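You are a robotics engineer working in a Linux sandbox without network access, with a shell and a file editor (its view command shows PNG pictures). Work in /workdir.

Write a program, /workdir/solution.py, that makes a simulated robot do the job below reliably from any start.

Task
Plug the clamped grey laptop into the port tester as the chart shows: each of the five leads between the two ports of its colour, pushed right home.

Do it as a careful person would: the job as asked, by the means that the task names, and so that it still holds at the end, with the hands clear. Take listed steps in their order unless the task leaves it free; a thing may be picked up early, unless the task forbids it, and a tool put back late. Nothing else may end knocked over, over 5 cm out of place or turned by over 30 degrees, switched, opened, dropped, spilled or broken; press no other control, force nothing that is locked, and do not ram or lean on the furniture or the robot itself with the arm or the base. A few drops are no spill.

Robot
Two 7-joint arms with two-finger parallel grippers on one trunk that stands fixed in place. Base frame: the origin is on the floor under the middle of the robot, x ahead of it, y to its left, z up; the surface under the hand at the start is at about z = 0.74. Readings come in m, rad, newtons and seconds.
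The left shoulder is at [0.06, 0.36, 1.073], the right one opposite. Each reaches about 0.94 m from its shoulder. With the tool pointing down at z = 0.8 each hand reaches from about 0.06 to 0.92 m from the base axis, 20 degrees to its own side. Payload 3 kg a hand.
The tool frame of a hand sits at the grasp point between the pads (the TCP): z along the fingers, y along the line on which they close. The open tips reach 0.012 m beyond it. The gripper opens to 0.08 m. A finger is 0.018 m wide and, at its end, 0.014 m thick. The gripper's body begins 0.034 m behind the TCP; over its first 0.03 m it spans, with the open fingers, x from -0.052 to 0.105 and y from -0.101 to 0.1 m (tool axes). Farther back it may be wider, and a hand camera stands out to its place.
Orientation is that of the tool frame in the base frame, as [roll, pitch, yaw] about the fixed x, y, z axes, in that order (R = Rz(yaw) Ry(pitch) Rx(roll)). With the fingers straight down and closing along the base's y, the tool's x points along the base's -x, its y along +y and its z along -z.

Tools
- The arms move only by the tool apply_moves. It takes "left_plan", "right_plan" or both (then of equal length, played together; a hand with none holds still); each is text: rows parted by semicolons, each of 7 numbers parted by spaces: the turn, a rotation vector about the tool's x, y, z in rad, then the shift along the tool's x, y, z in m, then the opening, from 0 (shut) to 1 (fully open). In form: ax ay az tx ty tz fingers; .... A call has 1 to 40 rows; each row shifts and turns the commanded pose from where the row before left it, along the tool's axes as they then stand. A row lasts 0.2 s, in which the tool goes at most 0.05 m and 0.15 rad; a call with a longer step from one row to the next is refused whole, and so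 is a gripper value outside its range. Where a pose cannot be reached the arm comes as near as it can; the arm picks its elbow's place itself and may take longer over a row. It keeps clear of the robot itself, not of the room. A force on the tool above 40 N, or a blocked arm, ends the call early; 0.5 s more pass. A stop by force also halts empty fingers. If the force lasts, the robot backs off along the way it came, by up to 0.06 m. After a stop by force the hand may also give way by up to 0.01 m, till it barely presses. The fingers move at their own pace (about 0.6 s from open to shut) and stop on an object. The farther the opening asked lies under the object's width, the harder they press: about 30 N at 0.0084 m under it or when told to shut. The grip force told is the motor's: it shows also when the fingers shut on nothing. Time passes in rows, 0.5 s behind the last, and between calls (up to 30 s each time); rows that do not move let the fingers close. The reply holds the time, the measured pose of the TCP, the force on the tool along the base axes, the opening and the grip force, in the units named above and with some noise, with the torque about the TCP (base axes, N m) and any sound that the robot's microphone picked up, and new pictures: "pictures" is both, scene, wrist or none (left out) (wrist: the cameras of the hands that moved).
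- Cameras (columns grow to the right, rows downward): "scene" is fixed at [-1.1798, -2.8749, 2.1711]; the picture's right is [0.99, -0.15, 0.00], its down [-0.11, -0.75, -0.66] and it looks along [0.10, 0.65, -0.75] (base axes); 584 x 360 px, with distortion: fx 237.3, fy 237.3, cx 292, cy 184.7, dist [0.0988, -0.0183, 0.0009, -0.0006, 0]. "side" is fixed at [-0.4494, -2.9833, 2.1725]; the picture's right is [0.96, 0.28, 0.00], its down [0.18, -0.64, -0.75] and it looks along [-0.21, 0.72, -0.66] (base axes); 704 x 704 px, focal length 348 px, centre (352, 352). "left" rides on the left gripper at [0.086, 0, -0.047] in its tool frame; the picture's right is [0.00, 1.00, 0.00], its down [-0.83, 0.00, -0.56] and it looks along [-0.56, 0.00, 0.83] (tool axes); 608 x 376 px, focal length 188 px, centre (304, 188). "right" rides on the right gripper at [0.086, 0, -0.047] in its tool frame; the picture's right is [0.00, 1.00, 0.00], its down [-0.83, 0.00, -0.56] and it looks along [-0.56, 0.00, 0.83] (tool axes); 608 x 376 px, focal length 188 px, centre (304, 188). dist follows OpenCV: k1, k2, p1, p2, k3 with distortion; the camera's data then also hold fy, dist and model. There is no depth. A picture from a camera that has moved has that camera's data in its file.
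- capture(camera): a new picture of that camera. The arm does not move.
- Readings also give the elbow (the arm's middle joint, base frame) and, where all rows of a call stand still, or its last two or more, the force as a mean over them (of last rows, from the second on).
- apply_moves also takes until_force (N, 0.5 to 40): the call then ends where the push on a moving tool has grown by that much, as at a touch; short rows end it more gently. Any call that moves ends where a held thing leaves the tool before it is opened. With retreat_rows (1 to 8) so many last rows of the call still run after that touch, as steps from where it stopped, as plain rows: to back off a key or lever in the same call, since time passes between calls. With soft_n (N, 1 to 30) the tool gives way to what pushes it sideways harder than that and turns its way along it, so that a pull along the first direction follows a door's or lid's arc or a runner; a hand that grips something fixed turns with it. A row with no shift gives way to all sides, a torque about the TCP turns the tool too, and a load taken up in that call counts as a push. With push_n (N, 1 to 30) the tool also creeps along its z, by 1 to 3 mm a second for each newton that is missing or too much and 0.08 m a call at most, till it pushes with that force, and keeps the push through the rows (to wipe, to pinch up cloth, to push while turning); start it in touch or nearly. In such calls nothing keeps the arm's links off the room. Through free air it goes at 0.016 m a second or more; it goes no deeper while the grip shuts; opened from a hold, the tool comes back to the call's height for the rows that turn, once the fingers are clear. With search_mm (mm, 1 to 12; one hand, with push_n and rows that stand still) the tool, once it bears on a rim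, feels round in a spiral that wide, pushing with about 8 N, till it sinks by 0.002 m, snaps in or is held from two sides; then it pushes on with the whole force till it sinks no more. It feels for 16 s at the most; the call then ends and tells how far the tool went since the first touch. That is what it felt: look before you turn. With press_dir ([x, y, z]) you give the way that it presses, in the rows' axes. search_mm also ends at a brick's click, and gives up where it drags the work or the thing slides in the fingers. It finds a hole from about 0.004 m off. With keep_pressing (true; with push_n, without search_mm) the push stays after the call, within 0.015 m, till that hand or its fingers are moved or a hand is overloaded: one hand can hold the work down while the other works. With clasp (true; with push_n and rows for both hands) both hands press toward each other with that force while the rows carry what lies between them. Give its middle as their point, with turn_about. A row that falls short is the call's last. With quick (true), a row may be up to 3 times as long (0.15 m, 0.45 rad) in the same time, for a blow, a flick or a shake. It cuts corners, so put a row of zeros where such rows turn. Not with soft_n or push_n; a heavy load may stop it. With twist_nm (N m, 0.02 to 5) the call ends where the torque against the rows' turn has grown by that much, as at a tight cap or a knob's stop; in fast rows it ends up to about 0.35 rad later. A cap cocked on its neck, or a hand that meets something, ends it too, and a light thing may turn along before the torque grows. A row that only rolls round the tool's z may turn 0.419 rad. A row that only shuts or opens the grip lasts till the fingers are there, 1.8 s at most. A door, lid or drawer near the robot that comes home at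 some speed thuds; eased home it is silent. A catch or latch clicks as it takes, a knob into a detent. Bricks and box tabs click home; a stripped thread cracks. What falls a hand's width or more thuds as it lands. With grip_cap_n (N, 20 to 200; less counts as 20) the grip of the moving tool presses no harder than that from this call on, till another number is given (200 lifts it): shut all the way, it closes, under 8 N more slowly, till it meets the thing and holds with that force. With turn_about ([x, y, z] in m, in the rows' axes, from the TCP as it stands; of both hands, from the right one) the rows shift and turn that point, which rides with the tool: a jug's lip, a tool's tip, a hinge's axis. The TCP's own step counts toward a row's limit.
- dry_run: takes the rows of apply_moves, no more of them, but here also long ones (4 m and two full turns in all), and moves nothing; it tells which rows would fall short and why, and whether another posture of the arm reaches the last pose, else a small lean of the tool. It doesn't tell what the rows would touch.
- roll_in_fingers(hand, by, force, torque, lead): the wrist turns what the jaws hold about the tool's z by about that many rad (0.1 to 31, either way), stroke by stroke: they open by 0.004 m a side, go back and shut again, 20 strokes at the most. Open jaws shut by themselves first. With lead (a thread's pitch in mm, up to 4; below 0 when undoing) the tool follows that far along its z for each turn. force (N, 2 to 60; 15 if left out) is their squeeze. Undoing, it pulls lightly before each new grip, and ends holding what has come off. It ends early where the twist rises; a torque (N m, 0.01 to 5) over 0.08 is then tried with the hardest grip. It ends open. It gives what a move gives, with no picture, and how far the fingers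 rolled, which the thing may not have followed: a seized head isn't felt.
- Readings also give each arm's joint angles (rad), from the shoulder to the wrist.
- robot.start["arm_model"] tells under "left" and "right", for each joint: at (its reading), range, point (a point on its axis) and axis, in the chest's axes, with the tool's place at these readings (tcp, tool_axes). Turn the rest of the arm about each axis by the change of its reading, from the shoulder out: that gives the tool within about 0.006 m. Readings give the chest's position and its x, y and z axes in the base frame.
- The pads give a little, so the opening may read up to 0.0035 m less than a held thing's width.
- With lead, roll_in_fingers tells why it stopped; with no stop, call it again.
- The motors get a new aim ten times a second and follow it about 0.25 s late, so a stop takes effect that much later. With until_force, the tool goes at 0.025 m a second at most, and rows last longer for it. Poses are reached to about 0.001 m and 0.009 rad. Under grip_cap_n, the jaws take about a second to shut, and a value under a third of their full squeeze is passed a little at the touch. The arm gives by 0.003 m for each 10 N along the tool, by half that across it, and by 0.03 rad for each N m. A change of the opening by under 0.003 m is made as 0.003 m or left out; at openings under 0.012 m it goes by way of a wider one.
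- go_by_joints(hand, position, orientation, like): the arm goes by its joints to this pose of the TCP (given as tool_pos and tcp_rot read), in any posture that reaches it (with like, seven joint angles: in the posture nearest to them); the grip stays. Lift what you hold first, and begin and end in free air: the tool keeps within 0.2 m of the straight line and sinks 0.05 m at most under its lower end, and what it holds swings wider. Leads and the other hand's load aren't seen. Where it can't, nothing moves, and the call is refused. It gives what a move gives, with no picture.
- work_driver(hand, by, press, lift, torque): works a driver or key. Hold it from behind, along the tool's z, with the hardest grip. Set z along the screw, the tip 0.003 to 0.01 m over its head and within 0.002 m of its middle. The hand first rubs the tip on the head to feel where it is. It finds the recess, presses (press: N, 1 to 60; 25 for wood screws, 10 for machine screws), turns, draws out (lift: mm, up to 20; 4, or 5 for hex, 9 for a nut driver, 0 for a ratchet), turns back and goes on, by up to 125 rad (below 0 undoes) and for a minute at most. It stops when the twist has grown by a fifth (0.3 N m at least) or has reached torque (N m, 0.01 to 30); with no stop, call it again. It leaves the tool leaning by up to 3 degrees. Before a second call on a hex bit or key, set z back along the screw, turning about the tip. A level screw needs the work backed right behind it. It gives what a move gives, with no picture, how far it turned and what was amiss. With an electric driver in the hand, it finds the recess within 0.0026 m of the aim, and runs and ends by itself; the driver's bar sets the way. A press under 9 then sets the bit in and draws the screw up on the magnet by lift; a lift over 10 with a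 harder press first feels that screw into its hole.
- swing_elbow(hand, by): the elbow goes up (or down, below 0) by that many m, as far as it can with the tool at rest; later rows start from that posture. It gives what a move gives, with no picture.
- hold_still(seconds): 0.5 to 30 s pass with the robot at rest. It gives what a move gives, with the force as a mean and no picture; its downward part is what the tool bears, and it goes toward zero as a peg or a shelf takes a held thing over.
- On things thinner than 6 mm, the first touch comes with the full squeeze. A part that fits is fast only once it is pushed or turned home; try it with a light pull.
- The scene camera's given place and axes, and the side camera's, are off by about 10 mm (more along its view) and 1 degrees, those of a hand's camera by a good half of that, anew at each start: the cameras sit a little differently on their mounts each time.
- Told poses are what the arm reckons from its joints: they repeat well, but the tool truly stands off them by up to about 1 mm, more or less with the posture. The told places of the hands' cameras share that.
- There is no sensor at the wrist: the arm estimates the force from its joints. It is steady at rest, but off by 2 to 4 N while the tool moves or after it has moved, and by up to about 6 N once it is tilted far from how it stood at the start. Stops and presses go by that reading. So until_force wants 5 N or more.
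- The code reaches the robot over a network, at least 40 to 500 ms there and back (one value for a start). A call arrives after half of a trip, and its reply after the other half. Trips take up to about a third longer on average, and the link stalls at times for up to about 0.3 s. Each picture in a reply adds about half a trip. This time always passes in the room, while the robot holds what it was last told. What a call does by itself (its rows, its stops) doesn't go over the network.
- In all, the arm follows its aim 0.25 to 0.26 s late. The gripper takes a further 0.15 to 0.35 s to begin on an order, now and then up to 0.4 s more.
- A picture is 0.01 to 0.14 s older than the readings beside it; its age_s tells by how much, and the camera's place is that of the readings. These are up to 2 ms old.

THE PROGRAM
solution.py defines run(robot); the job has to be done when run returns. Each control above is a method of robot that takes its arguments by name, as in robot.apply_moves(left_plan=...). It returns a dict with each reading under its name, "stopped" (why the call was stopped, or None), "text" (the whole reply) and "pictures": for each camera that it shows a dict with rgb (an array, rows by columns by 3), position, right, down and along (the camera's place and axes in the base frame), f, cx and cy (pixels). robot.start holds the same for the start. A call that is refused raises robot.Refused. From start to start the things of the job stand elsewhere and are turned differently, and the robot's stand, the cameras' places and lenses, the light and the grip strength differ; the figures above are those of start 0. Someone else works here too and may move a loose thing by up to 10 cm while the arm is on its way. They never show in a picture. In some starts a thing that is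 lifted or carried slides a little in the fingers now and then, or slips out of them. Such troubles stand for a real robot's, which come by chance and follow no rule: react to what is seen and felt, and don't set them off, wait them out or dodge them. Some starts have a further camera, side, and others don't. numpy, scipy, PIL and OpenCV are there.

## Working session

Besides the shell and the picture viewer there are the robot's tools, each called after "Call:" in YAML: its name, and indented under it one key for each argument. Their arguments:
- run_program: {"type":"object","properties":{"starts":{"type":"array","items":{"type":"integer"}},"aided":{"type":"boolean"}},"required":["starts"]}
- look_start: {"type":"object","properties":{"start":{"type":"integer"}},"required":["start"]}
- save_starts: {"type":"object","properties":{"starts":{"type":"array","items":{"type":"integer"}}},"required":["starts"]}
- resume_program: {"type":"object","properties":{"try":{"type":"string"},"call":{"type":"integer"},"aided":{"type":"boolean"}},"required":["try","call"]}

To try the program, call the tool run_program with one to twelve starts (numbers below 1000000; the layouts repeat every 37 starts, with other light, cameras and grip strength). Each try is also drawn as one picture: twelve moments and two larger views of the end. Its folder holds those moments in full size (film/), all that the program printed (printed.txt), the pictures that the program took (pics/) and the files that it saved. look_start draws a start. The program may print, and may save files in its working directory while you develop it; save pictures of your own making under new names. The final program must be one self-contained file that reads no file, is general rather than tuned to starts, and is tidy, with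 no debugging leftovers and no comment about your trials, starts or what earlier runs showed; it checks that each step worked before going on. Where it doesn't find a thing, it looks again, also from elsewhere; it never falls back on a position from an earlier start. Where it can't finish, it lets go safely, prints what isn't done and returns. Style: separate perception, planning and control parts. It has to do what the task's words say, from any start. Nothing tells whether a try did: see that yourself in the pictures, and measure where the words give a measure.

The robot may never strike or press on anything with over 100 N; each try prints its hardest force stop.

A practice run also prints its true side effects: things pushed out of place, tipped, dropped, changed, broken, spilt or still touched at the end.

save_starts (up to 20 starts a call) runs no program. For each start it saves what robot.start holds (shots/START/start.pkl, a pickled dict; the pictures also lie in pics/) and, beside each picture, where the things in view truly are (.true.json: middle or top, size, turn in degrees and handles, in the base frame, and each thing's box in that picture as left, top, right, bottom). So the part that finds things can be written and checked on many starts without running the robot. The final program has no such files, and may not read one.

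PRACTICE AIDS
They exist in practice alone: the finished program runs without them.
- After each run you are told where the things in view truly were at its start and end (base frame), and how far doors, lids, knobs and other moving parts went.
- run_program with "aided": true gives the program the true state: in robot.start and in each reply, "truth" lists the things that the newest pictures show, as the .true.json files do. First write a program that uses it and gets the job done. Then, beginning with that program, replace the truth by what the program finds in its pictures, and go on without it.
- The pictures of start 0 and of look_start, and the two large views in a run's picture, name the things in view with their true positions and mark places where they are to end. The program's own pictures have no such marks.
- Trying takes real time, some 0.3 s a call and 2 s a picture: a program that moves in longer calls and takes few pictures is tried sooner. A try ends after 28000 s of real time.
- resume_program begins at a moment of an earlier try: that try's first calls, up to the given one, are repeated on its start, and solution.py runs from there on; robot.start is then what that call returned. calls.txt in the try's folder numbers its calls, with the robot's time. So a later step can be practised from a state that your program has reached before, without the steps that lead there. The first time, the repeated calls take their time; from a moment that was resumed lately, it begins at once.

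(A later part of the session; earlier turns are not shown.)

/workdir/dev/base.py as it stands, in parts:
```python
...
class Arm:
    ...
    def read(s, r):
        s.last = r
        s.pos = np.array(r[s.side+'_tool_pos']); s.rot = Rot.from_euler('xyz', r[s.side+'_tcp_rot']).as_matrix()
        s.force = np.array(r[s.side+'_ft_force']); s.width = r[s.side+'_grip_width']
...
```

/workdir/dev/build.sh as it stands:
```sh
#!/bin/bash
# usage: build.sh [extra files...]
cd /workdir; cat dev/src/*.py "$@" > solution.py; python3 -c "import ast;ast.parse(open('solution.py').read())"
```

View /workdir/view/a.png

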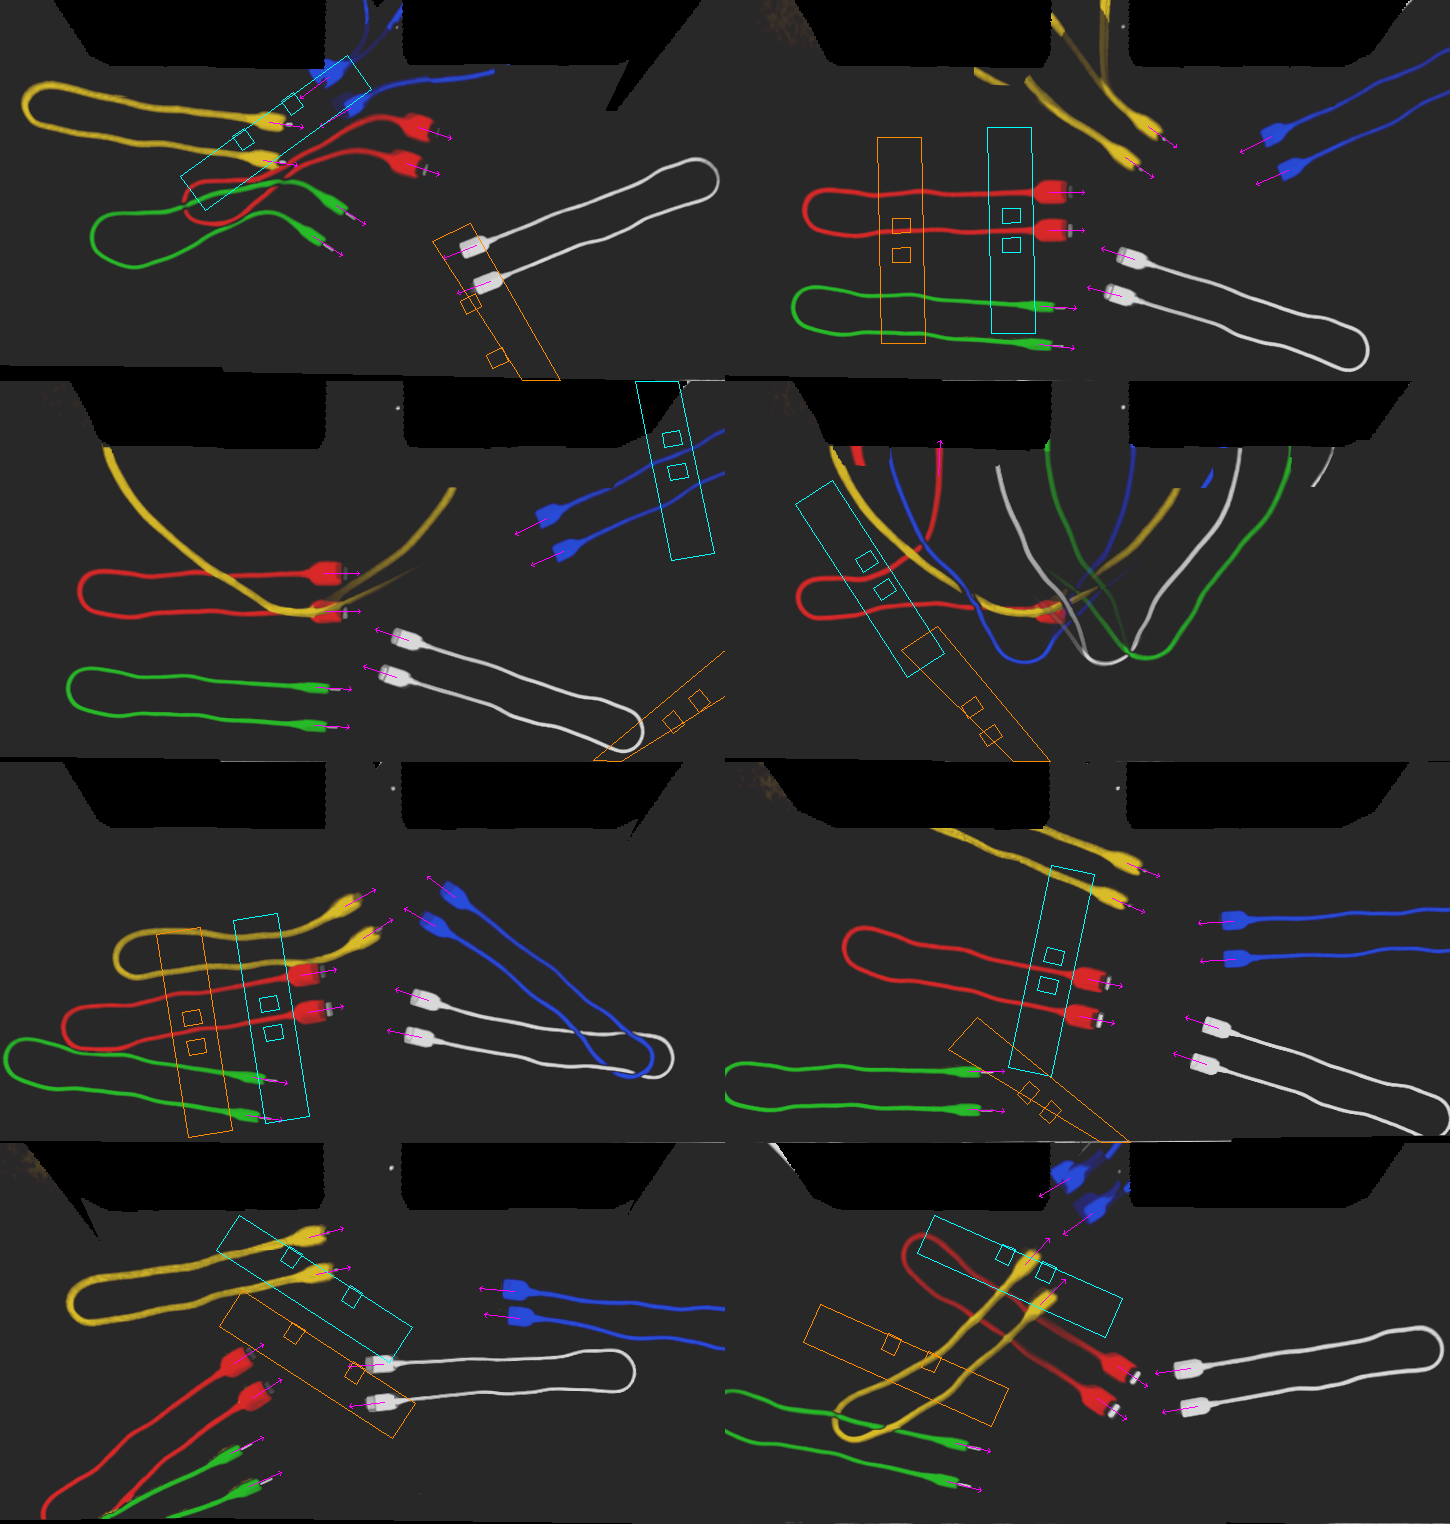

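```bash
cd /workdir; cat dev/brief.py; dev/build.sh dev/debug.py
```

```text
import sys,re
# one line per step; usage: brief.py [-b] dirs   (-b: only steps with trouble)
args=sys.argv[1:]; bad='-b' in args; args=[a for a in args if a!='-b']
def tr(l,port=True):
    m=re.search(r'\{v(\d+) hand (\S+) (\S+) p(\S+)(?: port (\S+) (\S+) (\S+))? ext(\S+)\}',l)
    if not m: return ''
    g=m.groups()
    return '(%s,%s p%s%s%s)'%(g[1],g[2],g[3],' e'+g[7] if abs(int(g[7]))>1 else '',' @%.0f,%.0f,%.0f'%tuple(map(float,g[4:7])) if g[4] and port else '')
for f in args:
    print('==',f); out=''; lines=[]
    for l in open(f+'/log.txt'):
        w=l.split()
        if len(w)<2: continue
        if w[1]=='STEP': lines.append(out); out='%2s v%s n%d'%(w[2],w[4],len(w)-5)
        elif w[0] in('insert','park','drag'): out+=' %s %s %s %s %s h%s y%s t%s c%s'%(w[0][:4],w[1][:3],w[2],w[3][0],re.sub(r'\s+',' ',re.search(r'\[.*\]',l).group().replace('0.','.')),w[w.index('head')+1],w[w.index('yaw')+1],w[w.index('tilt')+1][-2:],'%.1f'%float(w[-1]))
        elif w[1]=='close': out+=' q%.2f'%float(w[3])
        elif w[1]=='down':
            z=float(re.search(r'\[(.*)\]',l).group(1).split()[2])
            if z>3: out+=' H%.0f'%z
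        elif w[1]=='grip': out+=' g%.1f'%(float(w[2])*1000)+tr(l)
        elif w[1]=='carried': out+=' c%.1f'%(float(w[2])*1000)+tr(l,False)
        elif w[1] in('search','firm','behind','rock','regrip'): out+=' '+w[1][:4]+('!' if 'SNAP' in l else tr(l))
        elif w[1]=='caught': out+=' caught'+re.search(r'\[(.*?)\]',l).group(0)
        elif w[1] in('nose','turned'): out+=' %s%.1f/%.1f'%(w[1][0].upper(),float(w[2])*1000,float(w[3])*1000)+(tr(l) if w[1]=='turned' else '')
        elif w[1]=='laid': out+=' laid%.1f'%(float(w[2])*1000)
        elif w[1]=='done': out+=(' OK' if w[2]=='True' else ' FAIL')+(' POP' if 'pop' in l else '')+(' ELBOW'+w[-1] if float(w[-1])>0.44 else '')
        elif w[1]=='port': out+=' <port %s %s>'%(w[2],w[3]) if float(w[3])<0.8 else ''
        elif w[1] in('opening','calibrated') or w[1]=='restored' and 'True None' in l: pass
        else: out+=' <'+' '.join(w[1:])[:130]+'>'
    lines.append(out)
    for o in lines:
        if o and not(bad and o.endswith('OK') and not re.search(r'caught| N\d|<',o)): print(o)
```

Call:
run_program:
  starts: [26,18,1,32,24,13,7,12,16,21]
  aided: true

```text
start 26: the program ran to its end; ended at 1590 s after 713 calls; force stops 3, the hardest at 59 N; side effects: none; picture: runs/022_start26/film.png
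truly, at the start (base frame, m): yellow power lead middle [0.668, 0.208, 0.743]; yellow power plug middle [0.666, 0.067, 0.745], turned 171.0 degrees; yellow power plug middle [0.628, 0.073, 0.745], turned 171.0 degrees; blue network lead middle [0.741, -0.107, 0.794]; blue network plug middle [0.711, 0.008, 0.747], turned 32.0 degrees; blue network plug middle [0.679, -0.012, 0.748], turned 32.0 degrees; red screen lead middle [0.617, 0.052, 0.743]; red screen plug middle [0.66, -0.082, 0.745], turned 161.0 degrees; red screen plug middle [0.624, -0.069, 0.745], turned 161.0 degrees; white data lead middle [0.575, -0.276, 0.743]; white data plug middle [0.541, -0.14, 0.745], turned 22.0 degrees; white data plug middle [0.506, -0.154, 0.745], turned 22.0 degrees; green sound lead middle [0.566, 0.142, 0.744]; green sound plug middle [0.583, 0.001, 0.745], turned 145.0 degrees; green sound plug middle [0.552, 0.022, 0.745], turned 145.0 degrees
truly, at the end (base frame, m): yellow power lead middle [0.656, 0.027, 0.786]; yellow power plug middle [0.712, -0.137, 0.792], turned 88.0 degrees; yellow power plug middle [0.713, 0.21, 0.793], turned 92.0 degrees; blue network lead middle [0.62, 0.061, 0.776]; blue network plug middle [0.716, -0.096, 0.792], turned -90.0 degrees; blue network plug middle [0.713, 0.168, 0.792], turned -91.0 degrees; red screen lead middle [0.663, -0.068, 0.763]; red screen plug middle [0.713, -0.262, 0.792], turned -94.0 degrees; red screen plug middle [0.713, 0.126, 0.791], turned 91.0 degrees; white data lead middle [0.631, -0.02, 0.786]; white data plug middle [0.713, -0.18, 0.792], turned 90.0 degrees; white data plug middle [0.713, 0.084, 0.791], turned -90.0 degrees; green sound lead middle [0.664, -0.078, 0.777]; green sound plug middle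 [0.717, -0.221, 0.792], turned -91.0 degrees; green sound plug middle [0.717, 0.042, 0.792], turned -90.0 degrees

start 18: the program ran to its end; ended at 538 s after 291 calls; force stops 0; side effects: none; picture: runs/022_start18/film.png
truly, at the start (base frame, m): yellow power lead middle [0.772, 0.175, 0.786]; yellow power plug middle [0.71, 0.064, 0.745], turned 143.0 degrees; yellow power plug middle [0.68, 0.087, 0.745], turned 143.0 degrees; blue network lead middle [0.747, -0.194, 0.743]; blue network plug middle [0.701, -0.059, 0.747], turned 26.0 degrees; blue network plug middle [0.667, -0.076, 0.747], turned 26.0 degrees; red screen lead middle [0.625, 0.301, 0.743]; red screen plug middle [0.646, 0.162, 0.745], turned -179.0 degrees; red screen plug middle [0.608, 0.161, 0.745], turned -179.0 degrees; white data lead middle [0.517, -0.049, 0.743]; white data plug middle [0.579, 0.078, 0.745], turned -18.0 degrees; white data plug middle [0.543, 0.089, 0.745], turned -18.0 degrees; green sound lead middle [0.52, 0.311, 0.742]; green sound plug middle [0.532, 0.168, 0.745], turned 177.0 degrees; green sound plug middle [0.494, 0.17, 0.745], turned 177.0 degrees
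truly, at the end (base frame, m): yellow power lead middle [0.66, 0.186, 0.766]; yellow power plug middle [0.763, 0.36, 0.791], turned -89.0 degrees; yellow power plug middle [0.764, 0.012, 0.792], turned -90.0 degrees; blue network lead middle [0.646, 0.185, 0.765]; blue network plug middle [0.766, 0.054, 0.792], turned -90.0 degrees; blue network plug middle [0.766, 0.318, 0.792], turned -89.0 degrees; red screen lead middle [0.692, 0.08, 0.775]; red screen plug middle [0.763, -0.114, 0.792], turned -90.0 degrees; red screen plug middle [0.763, 0.276, 0.792], turned -89.0 degrees; white data lead middle [0.644, 0.103, 0.766]; white data plug middle [0.763, -0.03, 0.792], turned -91.0 degrees; white data plug middle [0.763, 0.234, 0.792], turned -90.0 degrees; green sound lead middle [0.645, 0.061, 0.769]; green sound plug middle [0.767, 0.192, 0.792], turned -90.0 degrees; green sound plug middle [0.767, -0.072, 0.792], turned -90.0 degrees

start 1: the program ran to its end; ended at 558 s after 278 calls; force stops 3, the hardest at 40 N; side effects: none; picture: runs/022_start1/film.png
truly, at the start (base frame, m): yellow power lead middle [0.449, 0.113, 0.743]; yellow power plug middle [0.494, -0.011, 0.745], turned -149.0 degrees; yellow power plug middle [0.461, -0.03, 0.745], turned -149.0 degrees; blue network lead middle [0.403, -0.223, 0.745]; blue network plug middle [0.503, -0.12, 0.747], turned -35.0 degrees; blue network plug middle [0.474, -0.1, 0.747], turned -30.0 degrees; red screen lead middle [0.383, 0.167, 0.743]; red screen plug middle [0.424, 0.033, 0.745], turned -170.0 degrees; red screen plug middle [0.387, 0.026, 0.745], turned -170.0 degrees; white data lead middle [0.355, -0.226, 0.744]; white data plug middle [0.4, -0.093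, 0.745], turned -17.0 degrees; port test chart middle [0.786, -0.235, 0.873], turned -90.0 degrees
truly, at the end (base frame, m): yellow power lead middle [0.469, 0.042, 0.761]; yellow power plug middle [0.564, 0.21, 0.792], turned -90.0 degrees; yellow power plug middle [0.564, -0.138, 0.792], turned -90.0 degrees; blue network lead middle [0.447, 0.026, 0.76]; blue network plug middle [0.566, -0.095, 0.792], turned -91.0 degrees; blue network plug middle [0.566, 0.168, 0.792], turned -89.0 degrees; red screen lead middle [0.487, -0.068, 0.777]; red screen plug middle [0.563, -0.263, 0.792], turned -93.0 degrees; red screen plug middle [0.563, 0.126, 0.793], turned -89.0 degrees; white data lead middle [0.445, -0.049, 0.764]; white data plug middle [0.563, -0.18, 0.792], turned -90.0 degrees; white data plug middle [0.563, 0.084, 0.792], turned -90.0 degrees; green sound lead middle [0.445, -0.09, 0.768]; green sound plug middle [0.567, 0.042, 0.792], turned -90.0 degrees; green sound plug middle [0.567, -0.222, 0.792], turned -90.0 degrees

start 32: the program ran to its end; ended at 2437 s after 1213 calls; force stops 3, the hardest at 40 N; side effects: none; picture: runs/022_start32/film.png
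truly, at the start (base frame, m): yellow power lead middle [0.457, 0.131, 0.746]; yellow power plug middle [0.567, 0.034, 0.746], turned -132.0 degrees; yellow power plug middle [0.527, 0.018, 0.747], turned -136.0 degrees; blue network lead middle [0.723, -0.083, 0.806]; blue network plug middle [0.649, -0.009, 0.747], turned 34.0 degrees; blue network plug middle [0.617, -0.03, 0.747], turned 34.0 degrees; red screen lead middle [0.525, 0.067, 0.743]; red screen plug middle [0.463, -0.058, 0.745], turned 147.0 degrees; red screen plug middle [0.431, -0.038, 0.745], turned 145.0 degrees; white data lead middle [0.466, -0.27, 0.743]; white data plug middle [0.461, -0.13, 0.745], turned 10.0 degrees; green sound lead middle [0.398, 0.246, 0.743]; port test chart middle [0.847, -0.225, 0.873], turned -90.0 degrees
truly, at the end (base frame, m): yellow power lead middle [0.522, 0.06, 0.762]; yellow power plug middle [0.613, 0.21, 0.792], turned -90.0 degrees; yellow power plug middle [0.548, 0.013, 0.758], turned 39.0 degrees; blue network lead middle [0.531, 0.04, 0.773]; blue network plug middle [0.521, 0.078, 0.759], turned 122.0 degrees; blue network plug middle [0.616, 0.168, 0.792], turned -90.0 degrees; red screen lead middle [0.527, -0.064, 0.772]; red screen plug middle [0.613, -0.264, 0.791], turned -90.0 degrees; red screen plug middle [0.612, 0.126, 0.791], turned -90.0 degrees; white data lead middle [0.547, -0.106, 0.783]; white data plug middle [0.613, -0.181, 0.792], turned -88.0 degrees; white data plug middle [0.613, 0.083, 0.791], turned -87.0 degrees; green sound lead middle [0.529, -0.148, 0.76]; green sound plug middle [0.503, 0.005, 0.747], turned 68.0 degrees; green sound plug middle [0.617, -0.222, 0.792], turned 72.0 degrees
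Not done: the yellow lead is not in the tester.
Not done: the blue lead is not in the tester.
Not done: the green lead is not in the laptop.

start 24: the program ran to its end; ended at 517 s after 266 calls; force stops 0; side effects: none; picture: runs/022_start24/film.png
truly, at the start (base frame, m): yellow power lead middle [0.596, 0.259, 0.743]; yellow power plug middle [0.643, 0.126, 0.745], turned -168.0 degrees; yellow power plug middle [0.606, 0.118, 0.745], turned -168.0 degrees; blue network lead middle [0.561, -0.222, 0.743]; blue network plug middle [0.589, -0.079, 0.747], turned -7.0 degrees; blue network plug middle [0.563, -0.084, 0.747], turned -5.0 degrees; red screen lead middle [0.417, 0.305, 0.743]; red screen plug middle [0.516, 0.201, 0.745], turned -147.0 degrees; red screen plug middle [0.482, 0.184, 0.745], turned -148.0 degrees; white data lead middle [0.506, -0.088, 0.743]; white data plug middle [0.516, 0.052, 0.745], turned 4.0 degrees; white data plug middle [0.478, 0.051, 0.745], turned 6.0 degrees; green sound lead middle [0.355, 0.324, 0.73]; green sound plug middle [0.426, 0.206, 0.745], turned -144.0 degrees; green sound plug middle [0.392, 0.187, 0.745], turned 118.0 degrees
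truly, at the end (base frame, m): yellow power lead middle [0.567, 0.135, 0.765]; yellow power plug middle [0.664, 0.31, 0.792], turned -90.0 degrees; yellow power plug middle [0.664, -0.037, 0.792], turned -91.0 degrees; blue network lead middle [0.549, 0.142, 0.766]; blue network plug middle [0.666, 0.004, 0.792], turned -91.0 degrees; blue network plug middle [0.666, 0.268, 0.792], turned -89.0 degrees; red screen lead middle [0.577, 0.034, 0.773]; red screen plug middle [0.663, 0.226, 0.792], turned -89.0 degrees; red screen plug middle [0.663, -0.163, 0.792], turned -91.0 degrees; white data lead middle [0.545, 0.052, 0.763]; white data plug middle [0.663, -0.079, 0.792], turned -91.0 degrees; white data plug middle [0.663, 0.183, 0.792], turned -87.0 degrees; green sound lead middle [0.549, 0.005, 0.766]; green sound plug middle [0.667, 0.142, 0.793], turned -90.0 degrees; green sound plug middle [0.667, -0.122, 0.792], turned -90.0 degrees

start 13: the program ran to its end; ended at 1367 s after 657 calls; force stops 3, the hardest at 56 N; side effects: none; picture: runs/022_start13/film.png
truly, at the start (base frame, m): yellow power lead middle [0.581, 0.169, 0.743]; yellow power plug middle [0.662, 0.053, 0.745], turned -153.0 degrees; yellow power plug middle [0.628, 0.036, 0.745], turned -153.0 degrees; blue network lead middle [0.694, -0.125, 0.794]; blue network plug middle [0.683, -0.014, 0.747], turned 29.0 degrees; blue network plug middle [0.65, -0.032, 0.747], turned 29.0 degrees; red screen lead middle [0.452, 0.191, 0.743]; red screen plug middle [0.513, 0.065, 0.745], turned -162.0 degrees; red screen plug middle [0.476, 0.053, 0.745], turned -162.0 degrees; white data lead middle [0.547, -0.3, 0.743]; white data plug middle [0.492, -0.171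, 0.745], turned 31.0 degrees; white data plug middle [0.459, -0.19, 0.745], turned 31.0 degrees; green sound lead middle [0.494, 0.133, 0.744]; green sound plug middle [0.564, 0.011, 0.745], turned -157.0 degrees; green sound plug middle [0.529, -0.004, 0.745], turned -157.0 degrees; port test chart middle [0.885, -0.235, 0.873], turned -91.0 degrees
truly, at the end (base frame, m): yellow power lead middle [0.574, 0.029, 0.769]; yellow power plug middle [0.664, 0.21, 0.792], turned -90.0 degrees; yellow power plug middle [0.664, -0.138, 0.792], turned -90.0 degrees; blue network lead middle [0.573, 0.007, 0.769]; blue network plug middle [0.666, -0.096, 0.792], turned -90.0 degrees; blue network plug middle [0.666, 0.169, 0.792], turned -91.0 degrees; red screen lead middle [0.579, -0.062, 0.774]; red screen plug middle [0.663, 0.126, 0.792], turned -88.0 degrees; red screen plug middle [0.663, -0.263, 0.792], turned -91.0 degrees; white data lead middle [0.56, -0.049, 0.773]; white data plug middle [0.663, 0.084, 0.793], turned -90.0 degrees; white data plug middle [0.663, -0.179, 0.792], turned -91.0 degrees; green sound lead middle [0.568, -0.089, 0.772]; green sound plug middle [0.667, -0.222, 0.792], turned -91.0 degrees; green sound plug middle [0.667, 0.042, 0.792], turned -90.0 degrees

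start 7: the program ran to its end; ended at 946 s after 401 calls; force stops 0; side effects: none; picture: runs/022_start7/film.png
truly, at the start (base frame, m): yellow power lead middle [0.572, 0.288, 0.743]; yellow power plug middle [0.625, 0.157, 0.745], turned -164.0 degrees; yellow power plug middle [0.59, 0.15, 0.746], turned -174.0 degrees; blue network lead middle [0.487, -0.179, 0.745]; blue network plug middle [0.592, -0.079, 0.747], turned -31.0 degrees; blue network plug middle [0.548, -0.051, 0.747], turned -41.0 degrees; red screen lead middle [0.533, 0.202, 0.743]; red screen plug middle [0.531, 0.062, 0.745], turned 172.0 degrees; red screen plug middle [0.493, 0.067, 0.745], turned 172.0 degrees; white data lead middle [0.509, -0.145, 0.743]; white data plug middle [0.484, -0.006, 0.745], turned 18.0 degrees; white data plug middle [0.448, -0.018, 0.745], turned 16.0 degrees; green sound lead middle [0.438, 0.275, 0.742]; green sound plug middle [0.455, 0.133, 0.745], turned 179.0 degrees; green sound plug middle [0.417, 0.134, 0.745], turned 179.0 degrees; port test chart middle [0.894, -0.174, 0.873], turned -91.0 degrees
truly, at the end (base frame, m): yellow power lead middle [0.596, 0.083, 0.762]; yellow power plug middle [0.664, 0.26, 0.792], turned -90.0 degrees; yellow power plug middle [0.663, -0.088, 0.791], turned -90.0 degrees; blue network lead middle [0.547, 0.087, 0.763]; blue network plug middle [0.666, -0.046, 0.792], turned -91.0 degrees; blue network plug middle [0.666, 0.218, 0.792], turned -89.0 degrees; red screen lead middle [0.593, -0.018, 0.781]; red screen plug middle [0.662, -0.213, 0.792], turned -92.0 degrees; red screen plug middle [0.663, 0.176, 0.792], turned -89.0 degrees; white data lead middle [0.544, 0.0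, 0.768]; white data plug middle [0.663, -0.13, 0.792], turned -91.0 degrees; white data plug middle [0.663, 0.134, 0.792], turned -90.0 degrees; green sound lead middle [0.546, -0.039, 0.768]; green sound plug middle [0.667, 0.092, 0.792], turned -90.0 degrees; green sound plug middle [0.667, -0.172, 0.792], turned -90.0 degrees

start 12: the program ran to its end; ended at 2053 s after 1064 calls; force stops 2, the hardest at 40 N; side effects: none; picture: runs/022_start12/film.png
truly, at the start (base frame, m): yellow power lead middle [0.686, 0.209, 0.743]; yellow power plug middle [0.728, 0.075, 0.745], turned -170.0 degrees; yellow power plug middle [0.69, 0.069, 0.745], turned -170.0 degrees; blue network lead middle [0.718, -0.194, 0.743]; blue network plug middle [0.74, -0.051, 0.747], turned 21.0 degrees; blue network plug middle [0.704, -0.064, 0.747], turned 21.0 degrees; red screen lead middle [0.621, 0.241, 0.743]; red screen plug middle [0.645, 0.102, 0.745], turned -178.0 degrees; red screen plug middle [0.607, 0.101, 0.745], turned -178.0 degrees; white data lead middle [0.607, -0.116, 0.743]; white data plug middle [0.632, 0.022, 0.745], turned -2.0 degrees; white data plug middle [0.594, 0.024, 0.745], turned -2.0 degrees; green sound lead middle [0.542, 0.23, 0.742]; green sound plug middle [0.573, 0.091, 0.745], turned -175.0 degrees; green sound plug middle [0.535, 0.087, 0.745], turned -175.0 degrees
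truly, at the end (base frame, m): yellow power lead middle [0.668, 0.134, 0.761]; yellow power plug middle [0.764, 0.31, 0.792], turned -89.0 degrees; yellow power plug middle [0.764, -0.038, 0.792], turned -91.0 degrees; blue network lead middle [0.687, 0.103, 0.778]; blue network plug middle [0.766, 0.004, 0.792], turned -90.0 degrees; blue network plug middle [0.766, 0.267, 0.792], turned -88.0 degrees; red screen lead middle [0.71, 0.034, 0.787]; red screen plug middle [0.763, -0.164, 0.792], turned -91.0 degrees; red screen plug middle [0.763, 0.226, 0.792], turned -89.0 degrees; white data lead middle [0.646, 0.046, 0.764]; white data plug middle [0.763, -0.08, 0.793], turned -91.0 degrees; white data plug middle [0.763, 0.183, 0.791], turned -87.0 degrees; green sound lead middle [0.674, 0.011, 0.784]; green sound plug middle [0.767, 0.142, 0.792], turned -90.0 degrees; green sound plug middle [0.767, -0.122, 0.792], turned -90.0 degrees

start 16: the program ran to its end; ended at 693 s after 311 calls; force stops 2, the hardest at 43 N; side effects: none; picture: runs/022_start16/film.png
truly, at the start (base frame, m): yellow power lead middle [0.491, 0.217, 0.743]; yellow power plug middle [0.527, 0.081, 0.745], turned -172.0 degrees; yellow power plug middle [0.491, 0.076, 0.745], turned 180.0 degrees; blue network lead middle [0.539, -0.301, 0.743]; blue network plug middle [0.512, -0.161, 0.747], turned 19.0 degrees; blue network plug middle [0.476, -0.174, 0.747], turned 19.0 degrees; red screen lead middle [0.437, 0.215, 0.743]; red screen plug middle [0.415, 0.069, 0.745], turned 166.0 degrees; red screen plug middle [0.384, 0.094, 0.745], turned 170.0 degrees; white data lead middle [0.425, -0.185, 0.742]; white data plug middle [0.482, -0.054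, 0.745], turned -3.0 degrees; white data plug middle [0.444, -0.052, 0.745], turned -3.0 degrees; green sound lead middle [0.244, 0.121, 0.73]; green sound plug middle [0.33, 0.01, 0.745], turned -149.0 degrees; port test chart middle [0.797, -0.225, 0.873], turned -90.0 degrees; yellow cloth middle [0.516, -0.645, 0.755], its own corners [[0.474, -0.6, 0.741], [0.434, -0.669, 0.748], [0.614, -0.723, 0.741], [0.539, -0.583, 0.741]], 30% lying open
truly, at the end (base frame, m): yellow power lead middle [0.487, 0.038, 0.77]; yellow power plug middle [0.563, 0.209, 0.792], turned 93.0 degrees; yellow power plug middle [0.563, -0.138, 0.791], turned -90.0 degrees; blue network lead middle [0.47, 0.03, 0.764]; blue network plug middle [0.566, -0.096, 0.792], turned -90.0 degrees; blue network plug middle [0.566, 0.168, 0.792], turned -90.0 degrees; red screen lead middle [0.526, -0.038, 0.79]; red screen plug middle [0.563, -0.263, 0.792], turned -93.0 degrees; red screen plug middle [0.563, 0.126, 0.791], turned -88.0 degrees; white data lead middle [0.486, -0.075, 0.778]; white data plug middle [0.563, 0.084, 0.792], turned -90.0 degrees; white data plug middle [0.563, -0.18, 0.792], turned -90.0 degrees; green sound lead middle [0.446, -0.089, 0.768]; green sound plug middle [0.567, 0.042, 0.792], turned -90.0 degrees; green sound plug middle [0.567, -0.222, 0.792], turned -90.0 degrees

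start 21: the program ran to its end; ended at 541 s after 270 calls; force stops 2, the hardest at 60 N; side effects: none; picture: runs/022_start21/film.png
truly, at the start (base frame, m): yellow power lead middle [0.572, 0.402, 0.743]; yellow power plug middle [0.616, 0.269, 0.745], turned -169.0 degrees; yellow power plug middle [0.579, 0.262, 0.745], turned -169.0 degrees; blue network lead middle [0.441, -0.09, 0.743]; blue network plug middle [0.539, 0.014, 0.747], turned -36.0 degrees; blue network plug middle [0.508, 0.036, 0.747], turned -36.0 degrees; red screen lead middle [0.435, 0.284, 0.743]; red screen plug middle [0.462, 0.146, 0.745], turned -176.0 degrees; red screen plug middle [0.424, 0.143, 0.745], turned -176.0 degrees; white data lead middle [0.363, -0.096, 0.743]; white data plug middle [0.446, 0.018, 0.745], turned -28.0 degrees; white data plug middle [0.413, 0.036, 0.745], turned -28.0 degrees; green sound lead middle [0.383, 0.41, 0.742]; green sound plug middle [0.405, 0.269, 0.745], turned -169.0 degrees; green sound plug middle [0.369, 0.269, 0.745], turned -180.0 degrees
truly, at the end (base frame, m): yellow power lead middle [0.519, 0.181, 0.762]; yellow power plug middle [0.614, 0.36, 0.792], turned -90.0 degrees; yellow power plug middle [0.613, 0.012, 0.791], turned -90.0 degrees; blue network lead middle [0.496, 0.186, 0.763]; blue network plug middle [0.616, 0.054, 0.792], turned -91.0 degrees; blue network plug middle [0.616, 0.318, 0.792], turned -89.0 degrees; red screen lead middle [0.528, 0.083, 0.772]; red screen plug middle [0.613, 0.276, 0.792], turned -89.0 degrees; red screen plug middle [0.613, -0.114, 0.792], turned -91.0 degrees; white data lead middle [0.494, 0.102, 0.765]; white data plug middle [0.613, -0.03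, 0.792], turned -92.0 degrees; white data plug middle [0.613, 0.234, 0.792], turned -89.0 degrees; green sound lead middle [0.496, 0.061, 0.767]; green sound plug middle [0.617, 0.192, 0.792], turned -90.0 degrees; green sound plug middle [0.617, -0.072, 0.792], turned -90.0 degrees
```

```bash
cd /workdir; python3 - <<'E'
p='dev/brief.py'; s=open(p).read()
s=s.replace("""        if o and not(bad""","""        if not re.search(r' (OK|FAIL)|<',o): continue
        if short: o=re.sub(r'\\(-?\\d+,-?\\d+ (p\\S+?)(?: e\\d+)?( @\\S+?)?\\)',r'(\\1\\2)',o).replace('(p0)',''); o=re.sub(r' (laid|c)\\d+\\.\\d(?=[ (])(\\(.*?\\))?(?= (sear|OK))','',o); o=re.sub(r'( [NT]\\d+\\.\\d/\\d+\\.\\d(\\(.*?\\))?)+',' TURN',o)
        if o and not(bad""").replace("args=[a for a in args if a!='-b']","short='-l' not in args; args=[a for a in args if a[0]!='-']")
s=s.replace("""        elif w[1]=='caught'""","""        elif w[1]=='SNAG': out+=' <SNAG %s %s>'%(w[3],re.search(r'\\[.*\\]',l).group())
        elif w[1]=='STOP': out+=' <STOP %s %s>'%(w[2],(re.search(r'at \\d+ N|blocked.{0,40}|left the|slip\\w*',l) or re.search(r'hand\\):.{0,50}',l)).group())
        elif w[1]=='caught'""")
open(p,'w').write(s)
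E
python3 dev/brief.py runs/022_start{18,1,21,16,7} | cut -c1-210
```

```text
== runs/022_start18
 1 v14 n10 drag red L l [-.168 .039] h-90 y-88 t0 c2.8 g3.0 OK
 2 v17 n10 park red L l [-.13 .04] h-90 y-95 t0 c1.8 q0.94 g20.1 OK
 3 v21 n10 inse yel T l [-.096 -.035] h-126 y-126 t.3 c1.2 q0.86 g10.8(p1) sear! OK
 4 v27 n9 inse yel L l [-.045 -.058] h-39 y-48 t.3 c1.2 q0.88 g11.1(p6) sear(p4 @-2,-0,-3) regr(p4 @-2,-0,-3) firm! OK
 5 v35 n8 park blu L r [-.11 -.201] h117 y117 t0 c2.5 q0.98 g14.1 OK
 6 v39 n8 inse blu L l [-.152 -.192] h81 y63 t0 c0.7 q0.96 g14.1 sear! OK
 7 v45 n7 inse blu T l [-.067 -.175] h-54 y-9 t.3 c1.8 q0.96 g14.1 sear! OK
 8 v51 n6 inse red L l [-.183 .145] h-75 y-70 t0 c0.9 q0.75 g20.1 sear! OK
10 v59 n5 park red T l [-.273 .001] h-117 y-117 t0 c2.2 q0.91 g20.1(p-7) OK
11 v63 n5 park red T l [-.275 -.043] h-96 y-91 t0 c2.7 q0.95 g20.1(p-2) OK
12 v67 n5 inse red T r [-.148 -.152] h-78 y-73 t15 c0.2 q0.96 g20.1 sear! OK
13 v73 n4 inse whi L l [-.234 -.035] h72 y72 t0 c0.5 q0.95 g15.9 sear(p-4 @-1,-0,1) regr(p-3 @-1,-0,0) firm! OK
14 v81 n3 inse whi T r [-.185 -.044] h-12 y-12 t.3 c0.4 q0.87 g15.9 sear! OK
15 v87 n2 inse gre L l [-.244 .045] h-93 y-102 t0 c1.0 q0.95 g8.7 sear! OK
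16 v93 n1 inse gre T l [-.278 .047] h-90 y-90 t.3 c1.4 q0.94 g8.7 sear! OK
== runs/022_start1
 1 v14 n10 drag red L l [-.19 .053] h-81 y-80 t0 c2.7 g2.5 <STOP lay_down at 40 N> OK
 2 v17 n10 drag blu T r [-.075 -.093] h54 y41 t15 c3.0 g2.3 <STOP lay_down at 40 N> OK
 3 v20 n10 park red L l [-.153 .06] h-81 y-92 t0 c4.9 q0.91 g20.2(p-8) OK
 4 v24 n10 inse yel T l [-.194 -.017] h-33 y-33 t0 c0.3 q0.95 H8 g10.9 sear! OK
 5 v30 n9 inse yel L l [-.082 .017] h-60 y-33 t15 c0.6 q0.97 g10.9(p1) sear! OK
 6 v36 n8 inse blu T r [-.147 -.235] h69 y69 t0 c0.0 q0.99 g14.1 sear! OK
 7 v42 n7 inse blu L l [-.099 -.071] h27 y27 t0 c0.6 q0.97 H6 g14.1(p-1) sear! OK
 8 v48 n6 inse whi T r [-.174 -.059] h105 y89 t0 c1.0 q0.93 H5 g15.8(p1) sear! OK
 9 v54 n5 drag whi L r [-.205 .061] h90 y72 t0 c3.2 g2.1(p-3) <STOP lay_down at 40 N> OK
10 v57 n5 inse whi L r [-.228 -.029] h60 y60 t0 c0.0 q0.94 g16.0 sear! OK
11 v63 n4 inse red T l [-.243 .029] h-120 y-120 t.3 c1.5 q0.90 g19.9(p-7) sear(p-8 @-3,-1,4) regr(p-5 @-3,0,3) firm! OK
12 v71 n3 inse red L r [-.221 .079] h177 y161 t0 c0.2 q0.95 g20.2(p-7) sear! OK
13 v77 n2 inse gre L l [-.256 .108] h-99 y-99 t0 c0.1 q0.97 g9.0 sear! OK
14 v83 n1 inse gre T l [-.294 .114] h-99 y-99 t.3 c0.4 q0.95 g8.8 sear! OK
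== runs/022_start21
 1 v14 n10 drag red L l [-.165 .024] h-87 y-86 t0 c2.8 g2.3 OK ELBOW0.4729
 2 v17 n10 drag yel T l [-.049 .14] h-81 y-67 t0 c4.7 g2.7 OK
 3 v20 n10 inse yel T l [-.158 .107] h24 y69 t0 c1.3 q0.98 g11.0(p-4) sear(p-5 @-2,0,2) regr(p-3 @-2,0,1) firm! OK
 4 v28 n9 drag yel L l [-.026 .144] h30 y18 t15 c3.3 g2.7 <STOP lay_down at 40 N> OK
 5 v31 n9 inse yel L l [-.245 .084] h15 y15 t0 c0.0 q0.93 g11.0 sear! OK
 6 v37 n8 drag red L l [-.159 .054] h-72 y-73 t0 c3.8 g2.7 <STOP lay_down at 60 N> OK
 7 v40 n8 inse blu L l [-.12 -.088] h54 y45 t0 c1.0 q0.95 g14.1 sear! OK
 8 v46 n7 inse blu T l [-.087 -.096] h-57 y-57 t15 c1.5 q0.88 H5 g14.1 sear! OK
 9 v52 n6 inse red L l [-.165 .14] h-60 y-60 t0 c0.3 q0.96 g20.1 sear! OK
10 v58 n5 inse red T l [-.247 .025] h-54 y-54 t0 c0.6 q0.97 g20.1(p-1) sear! OK
11 v64 n4 inse whi T l [-.181 -.105] h63 y63 t0 c0.3 q0.90 g16.0 sear! OK
12 v70 n3 inse whi L l [-.215 -.086] h60 y60 t0 c0.0 q0.91 g16.0 sear! OK
13 v76 n2 inse gre L l [-.222 .148] h-81 y-81 t0 c0.5 q0.97 g9.1 sear! OK
14 v82 n1 inse gre T l [-.259 .147] h-87 y-87 t0 c0.5 q0.96 g9.1 sear! OK
== runs/022_start16
 1 v14 n10 park whi T r [-.133 -.026] h87 y87 t0 c2.0 q0.94 g16.1 OK ELBOW0.443
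 2 v18 n10 park whi T l [-.094 -.028] h84 y-80 t15 c2.4 q0.85 g16.1 OK
 3 v22 n10 drag red L l [-.161 .097] h-105 y-103 t0 c3.0 g2.4 OK
 4 v25 n10 inse yel T l [-.087 .104] h-81 y-81 t15 c1.0 q0.96 g11.0 sear! OK
 5 v31 n9 drag yel L l [-.034 .106] h-60 y-16 t15 c3.5 g2.4 OK
 6 v34 n9 inse yel L l [-.122 .045] h-24 y-24 t0 c0.4 q0.93 g10.3(p-3) sear! OK
 7 v40 n8 inse blu L r [-.1 -.147] h108 y63 t.3 c2.5 q0.97 g14.2 sear! OK
 8 v46 n7 inse blu T l [-.055 -.124] h-45 y-27 t.3 c1.7 q0.97 H39 <STOP come_down at 43 N> H38 <STOP come_down at 42 N> H38 FAIL
 9 v49 n7 park blu T l [-.056 -.124] h-45 y-27 t.3 c3.4 q0.97 H36 H33 H31 FAIL
10 v52 n7 drag blu T l [-.056 -.124] h-45 y-46 t.3 c3.0 g2.4 OK
11 v55 n7 inse blu T l [-.154 -.055] h-63 y-63 t0 c0.4 q0.96 g14.2 sear! OK
12 v61 n6 inse red L l [-.2 .127] h-129 y-129 t0 c0.0 q0.92 g20.2 sear! OK
13 v67 n5 inse red T l [-.224 .242] h-156 y-156 t.3 c0.9 q0.91 g19.9 sear! OK
14 v73 n4 inse whi L r [-.243 .099] h108 y108 t0 c0.2 q0.74 g16.1 sear! OK
15 v79 n3 inse whi T r [-.243 -.005] h81 y104 t0 c0.6 q0.91 g15.8 sear! OK
16 v85 n2 inse gre L l [-.246 .037] h-57 y-57 t0 c0.5 q0.97 g9.6 sear! OK
17 v91 n1 inse gre T l [-.279 .011] h-75 y-84 t.3 c0.9 q0.96 g8.9(p1) sear! OK
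== runs/022_start7
 1 v14 n10 drag red L l [-.184 .044] h-99 y-97 t0 c2.8 g2.1 OK
 2 v17 n10 park red L r [-.147 .04] h-96 y84 t0 c1.8 q0.98 g20.0 OK
 3 v21 n10 inse yel T l [-.092 .125] h-72 y-72 t15 c0.7 q0.95 g10.9(p-2) sear! OK
 4 v27 n9 inse yel L l [-.047 .133] h-27 y-9 t.3 c1.0 q0.96 g10.9 sear! OK
 5 v33 n8 drag red L l [-.187 .067] h-132 y85 t15 c4.7 g2.3 OK
 6 v36 n8 drag red L l [-.113 .159] h-84 y-64 t0 c3.9 g2.3(p-8) OK
 7 v39 n8 inse blu L l [-.129 -.074] h51 y42 t0 c0.1 q0.97 g14.0 sear! OK
 8 v45 n7 inse blu T l [-.083 -.089] h-15 y-15 t15 c1.5 q0.96 H4 g15.6 sear(p-17 @-15,-10,3) FAIL
11 v55 n7 park whi T r [-.227 -.041] h105 y105 t0 c2.6 q0.97 g15.6 OK
14 v63 n7 park whi T r [-.192 -.029] h108 y108 t0 c2.4 q0.96 g16.1 OK
17 v71 n7 drag blu T l [-.023 -.086] h-42 y-14 t0 c5.3 g3.1 OK
18 v74 n7 inse blu T l [-.085 -.037] h-54 y-54 t0 c2.6 q0.96 H4 g14.0 sear! OK
19 v80 n6 inse red L l [-.134 .24] h-111 y-138 t0 c0.4 q0.93 g27.0 FAIL
20 v84 n6 inse red L l [-.177 .149] h-87 y-82 t0 c1.9 q0.95 g20.0 sear! OK
21 v90 n5 park red T l [-.133 .239] h-105 y-105 t0 c2.6 q0.95 g20.0 OK
22 v94 n5 park red T l [-.18 .151] h-99 y-99 t0 c2.3 q0.88 g20.0(p-8) OK
23 v98 n5 inse red T r [-.167 -.053] h-66 y-71 t0 c0.6 q0.95 g20.0(p-3) sear! OK
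24 v104 n4 inse whi T r [-.224 .004] h90 y90 t0 c0.2 q0.97 g15.9 sear! OK
25 v110 n3 inse whi L r [-.261 -.091] h99 y99 t.3 c0.7 q0.96 g15.6 sear! OK
26 v116 n2 drag gre L l [-.239 .11] h-102 y-99 t0 c2.9 g2.1 OK
27 v119 n2 inse gre L l [-.218 .146] h-102 y-102 t0 c0.1 q0.98 g8.8 sear! OK
28 v125 n1 inse gre T l [-.262 .11] h-87 y-87 t.3 c1.0 q0.94 g8.8 sear! OK
```

```bash
cd /workdir; python3 dev/brief.py runs/022_start12 | cut -c1-190 | head -42;  python3 dev/brief.py runs/022_start32 | cut -c1-190 | head -34; grep -h -B2 -A2 "STOP lay" runs/022_start{1,21}/log.txt | cut -c1-170 | head -14
```

```text
== runs/022_start12
 1 v14 n10 drag red L l [-.167 .027] h-87 y-86 t0 c2.8 g2.4 OK
 2 v17 n10 park red L l [-.13 .032] h-84 y-84 t0 c1.9 q0.95 g20.1 OK
 3 v21 n10 drag blu T r [-.035 -.118] h114 y77 t0 c4.4 g2.8 OK
 5 v26 n10 inse yel T l [-.085 -.004] h-78 y-78 t.3 c2.2 q0.96 g11.1 sear! OK
 7 v34 n9 inse yel L l [-.04 0] h0 y0 t0 c0.7 q0.98 g10.8 sear! OK
 9 v42 n8 drag blu T r [-.116 -.217] h63 y35 t0 c4.8 g2.8(p-1) OK
10 v45 n8 drag blu T l [-.132 -.215] h24 y1 t0 c4.2 g2.7 OK
11 v48 n8 inse blu T l [-.131 -.207] h9 y-27 t.3 c5.1 q0.82 H10 H10 H13 FAIL
12 v51 n8 drag blu T l [-.131 -.207] h12 y-10 t0 c4.7 g2.4 <STOP lay_down at 40 N> OK
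13 v54 n8 inse blu L l [-.14 -.184] h-3 y-3 t15 c2.3 q0.90 g14.2(p1) sear! OK
17 v66 n5 park whi T r [-.144 -.051] h87 y79 t0 c3.3 q0.95 g16.1 OK
21 v76 n5 park whi T l [-.182 -.049] h90 y-90 t0 c5.9 q0.86 g15.8 OK
25 v86 n6 drag gre L l [-.2 .016] h-81 y-83 t0 c4.4 g3.0 OK
29 v95 n6 inse gre L l [-.257 .242] h-87 y-87 t0 c0.8 q0.98 g9.0(p-1) sear! OK
33 v107 n5 drag gre T l [-.211 -.016] h-77 y-88 t0 c6.5 g3.0 OK
34 v110 n6 drag gre T l [-.203 -.009] h-54 y-63 t0 c4.1 g2.8 laid2.8 <STOP let_go at 40 N> OK
35 v113 n6 inse blu T l [-.222 -.202] h-66 y-84 t.3 c2.6 q0.91 g14.2(p-1) sear! OK
36 v119 n5 park whi T l [-.153 -.066] h60 y60 t0 c2.6 q0.93 g16.0(p-1) OK
37 v123 n5 inse gre T r [-.243 .025] h-57 y-57 t15 c0.5 q0.94 g8.9 sear! OK
38 v129 n4 inse red L l [-.18 .151] h-57 y-57 t0 c0.2 q0.98 g20.1 sear! OK
39 v135 n3 inse red T r [-.186 -.024] h-96 y-69 t0 c4.8 q0.86 H4 g20.2 sear! OK
40 v141 n2 inse whi L l [-.199 -.133] h60 y60 t0 c0.1 q0.90 g16.0(p-1) sear! OK
41 v147 n1 inse whi T r [-.124 -.163] h-33 y-42 t15 c2.2 q0.56 FAIL
42 v150 n1 park whi T r [-.124 -.163] h-33 y-33 t0 c4.5 q0.63 FAIL
46 v159 n1 inse whi T r [-.324 .001] h135 y108 t15 c1.8 q0.24 FAIL
50 v168 n1 drag whi T l [-.644 .107] h-179 y0 t0 c6.2 <hover not reached None> FAIL
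54 v176 n1 drag whi T r [-.321 -.137] h-94 y87 t0 c5.9 g0.0(p-2) FAIL
58 v185 n1 drag whi T r [-.32 .17] h90 y90 t0 c5.9 g0.0(p-2) FAIL
62 v194 n1 drag whi T l [-.316 -.118] h-91 y-89 t0 c6.7 g0.0 FAIL
66 v203 n1 drag whi T r [-.333 .169] h106 y94 t0 c6.8 g0.0(p-2) FAIL
70 v212 n1 drag whi T r [-.597 -.188] h180 y0 t0 c8.4 g0.0(p-2) FAIL
74 v221 n1 inse whi T r [-.321 .016] h153 y108 t15 c6.5 q0.26 FAIL
78 v230 n1 drag whi T l [-.771 .061] h-178 y2 t0 c7.8 <hover not reached None> FAIL
82 v238 n1 drag whi T l [-.743 .016] h180 y0 t0 c7.9 <hover not reached None> FAIL
86 v246 n1 park whi T r [-.324 -.001] h129 y120 t0 c4.1 q0.13 FAIL
90 v255 n1 drag whi T l [-.317 -.073] h-91 y-87 t0 c8.0 g0.0 FAIL
94 v264 n0 drag whi T l [-.743 .015] h-178 y-2 t0 c8.8 H5 g0.0 FAIL
98 v273 n1 inse whi T r [-.322 .044] h156 y111 t15 c7.6 q0.24 FAIL
102 v282 n1 drag whi T r [-.32 .166] h90 y90 t0 c8.6 g0.0(p-2) FAIL
106 v291 n0 drag whi T l [-.32 .168] h90 y-90 t0 c9.2 g0.0 FAIL
110 v300 n0 drag whi T l [-.094 .063] h12 y-2 t0 c10.1 H4 g0.0 FAIL
== runs/022_start32
 1 v14 n10 park yel L l [-.06 .063] h-42 y-15 t15 c2.9 q0.97 g11.2(p-2) OK
 2 v18 n10 park yel L l [-.099 .045] h-39 y-39 t15 c3.3 q0.92 g11.2(p-3) OK
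 3 v22 n10 inse blu L r [-.01 -.004] h126 y90 t0 c5.3 q0.99 H12 H13 H12 FAIL
 4 v25 n10 drag red T r [-.196 -.01] h-126 y58 t0 c3.2 g2.6 OK
 5 v28 n10 park red T r [-.166 -.038] h-147 y33 t0 c2.0 q0.97 g20.2 OK
 6 v32 n10 park whi T r [-.165 -.103] h99 y99 t0 c2.5 q0.94 g16.0 OK
 7 v36 n10 park blu L l [-.01 -.004] h126 y-81 t15 c5.4 q0.93 H12 H14 g14.3 OK
 8 v40 n10 inse blu L r [-.152 .022] h126 y126 t.3 c1.0 q0.91 g14.3(p15) sear! OK
12 v52 n9 drag blu T r [-.114 .015] h-119 y62 t0 c6.2 H4 g0.0(p-6) FAIL
15 v59 n9 drag blu T l [.022 .023] h69 y3 t15 c5.0 g2.6(p8) OK
19 v68 n8 park blu T l [-.147 -.004] h6 y6 t0 c2.3 q0.98 g13.3(p8) OK
21 v74 n9 inse blu T l [-.149 .226] h9 y9 t0 c0.3 q0.98 g13.3(p5) TURN sear! OK
22 v82 n8 inse yel L l [-.145 .172] h24 y24 t0 c0.3 q0.97 H4 g10.9(p-1) sear! OK
23 v88 n7 inse yel T r [-.279 .085] h-69 y-42 t0 c0.8 q0.91 g10.9(p1) sear! OK
24 v94 n6 inse whi L r [-.203 -.11] h99 y99 t0 c0.5 q0.96 g16.3 sear! OK
25 v100 n5 inse whi T r [-.133 -.15] h3 y3 t0 c0.4 q0.94 g15.9 sear! OK
26 v106 n4 inse gre T l [-.278 .141] h-96 y-96 t.3 c1.0 q0.92 g8.8 sear! OK
30 v118 n2 inse red T r [-.249 -.071] h-84 y-68 t0 c7.6 q0.95 g20.3 sear! OK
34 v130 n1 drag gre L l [-.066 -.063] h22 y-5 t0 c6.6 H4 g0.0(p-14) FAIL
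37 v137 n2 drag gre L r [-.029 -.217] h-12 y147 t0 c5.3 g2.9(p-18) <SNAG 3 [2 -3.4 -1.4]> laid2.9 FAIL
41 v146 n1 inse red L l [-.281 .006] h-117 y-122 t0 c7.7 q0.90 g20.2 sear! OK
42 v152 n1 inse gre L r [-.069 -.197] h-15 y3 t0 c1.6 q0.58 FAIL
46 v161 n1 drag gre L l [-.03 -.213] h-15 y-45 t0 c6.6 g2.9(p-14) <SNAG 5 [6.2 -3 -0.1]> laid2.9 <STOP let_go at 40 N> FAIL
50 v170 n0 drag gre L r [-.078 .008] h75 y140 t0 c10.0 H4 g0.0(p-11) FAIL
54 v179 n0 drag gre L r [-.085 -.022] h65 y14 t0 c8.9 g3.4(p-13) <SNAG 17 [1.5 4.3 -0.5]> <STOP lay_down at 40 N> laid3.4 FAIL
55 v182 n1 inse gre L r [-.02 -.27] h15 y51 t.3 c3.2 q0.00 FAIL
59 v191 n0 drag gre L l [-.241 -.119] h107 y-29 t0 c8.1 g2.9(p-13) <HEARD pop> OK POP <port green 0> <port green 0.002783>
63 v202 n1 inse gre T r [-.127 -.213] h9 y9 t0 c0.9 q0.97 g8.8 sear! OK
64 v208 n1 inse gre L r [-.231 -.149] h147 y147 t0 c1.1 q0.63 FAIL
68 v217 n0 drag gre L r [-.254 -.132] h144 y143 t0 c7.8 g3.0(p-13) <HEARD pop> <STOP lay_down at 40 N> OK POP <port green 0> <port white 0.7652> <port green 0.01248>
72 v228 n0 drag gre T r [-.025 -.332] h-76 y86 t.3 c10.6 g0.0(p-44) FAIL
76 v237 n0 drag gre T r [-.096 -.093] h62 y85 t0 c8.4 g3.0(p-30) <SNAG 13 [4 4.8 0.6]> laid3.0 FAIL
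77 v240 n2 drag gre T r [-.054 -.178] h57 y56 t0 c5.5 g0.0(p11) FAIL
  32.4 down [-0.1 0.5 0.9] stop 7 (left changed by as much -2
  33.9 grip 0.0025 [-0.1 0.5 0.9] {v14 hand 39 -7 p0 ext0}
  41.9 STOP lay_down stopped in row 7 (left hand): the force on the tool passed its limit at 40 N (the readings are from after the stop); the commanded pose is now the me
  41.9 laid 0.0025 stop 7 (left passed its limit a
  45.2 done True {} elbow 0.3841
--
  58.2 down [0.3 -0.5 1.2] None -0.2
  59.5 grip 0.0023 [0.4 -0.6 1.3] {v17 hand 41 -7 p0 ext0}
  71.0 STOP lay_down stopped in row 7 (right hand): the force on the tool passed its limit at 40 N (the readings are from after the stop); the commanded pose is now the m
  71.0 laid 0.0023 stop 7 (right passed its limit 
  74.7 done True {} elbow 0.3471
--
 316.9 down [0 -0.1 1] None 0.6
 318.4 grip 0.0021 [0 -0.2 1] {v54 hand 97 -6 p-3 ext3}
```

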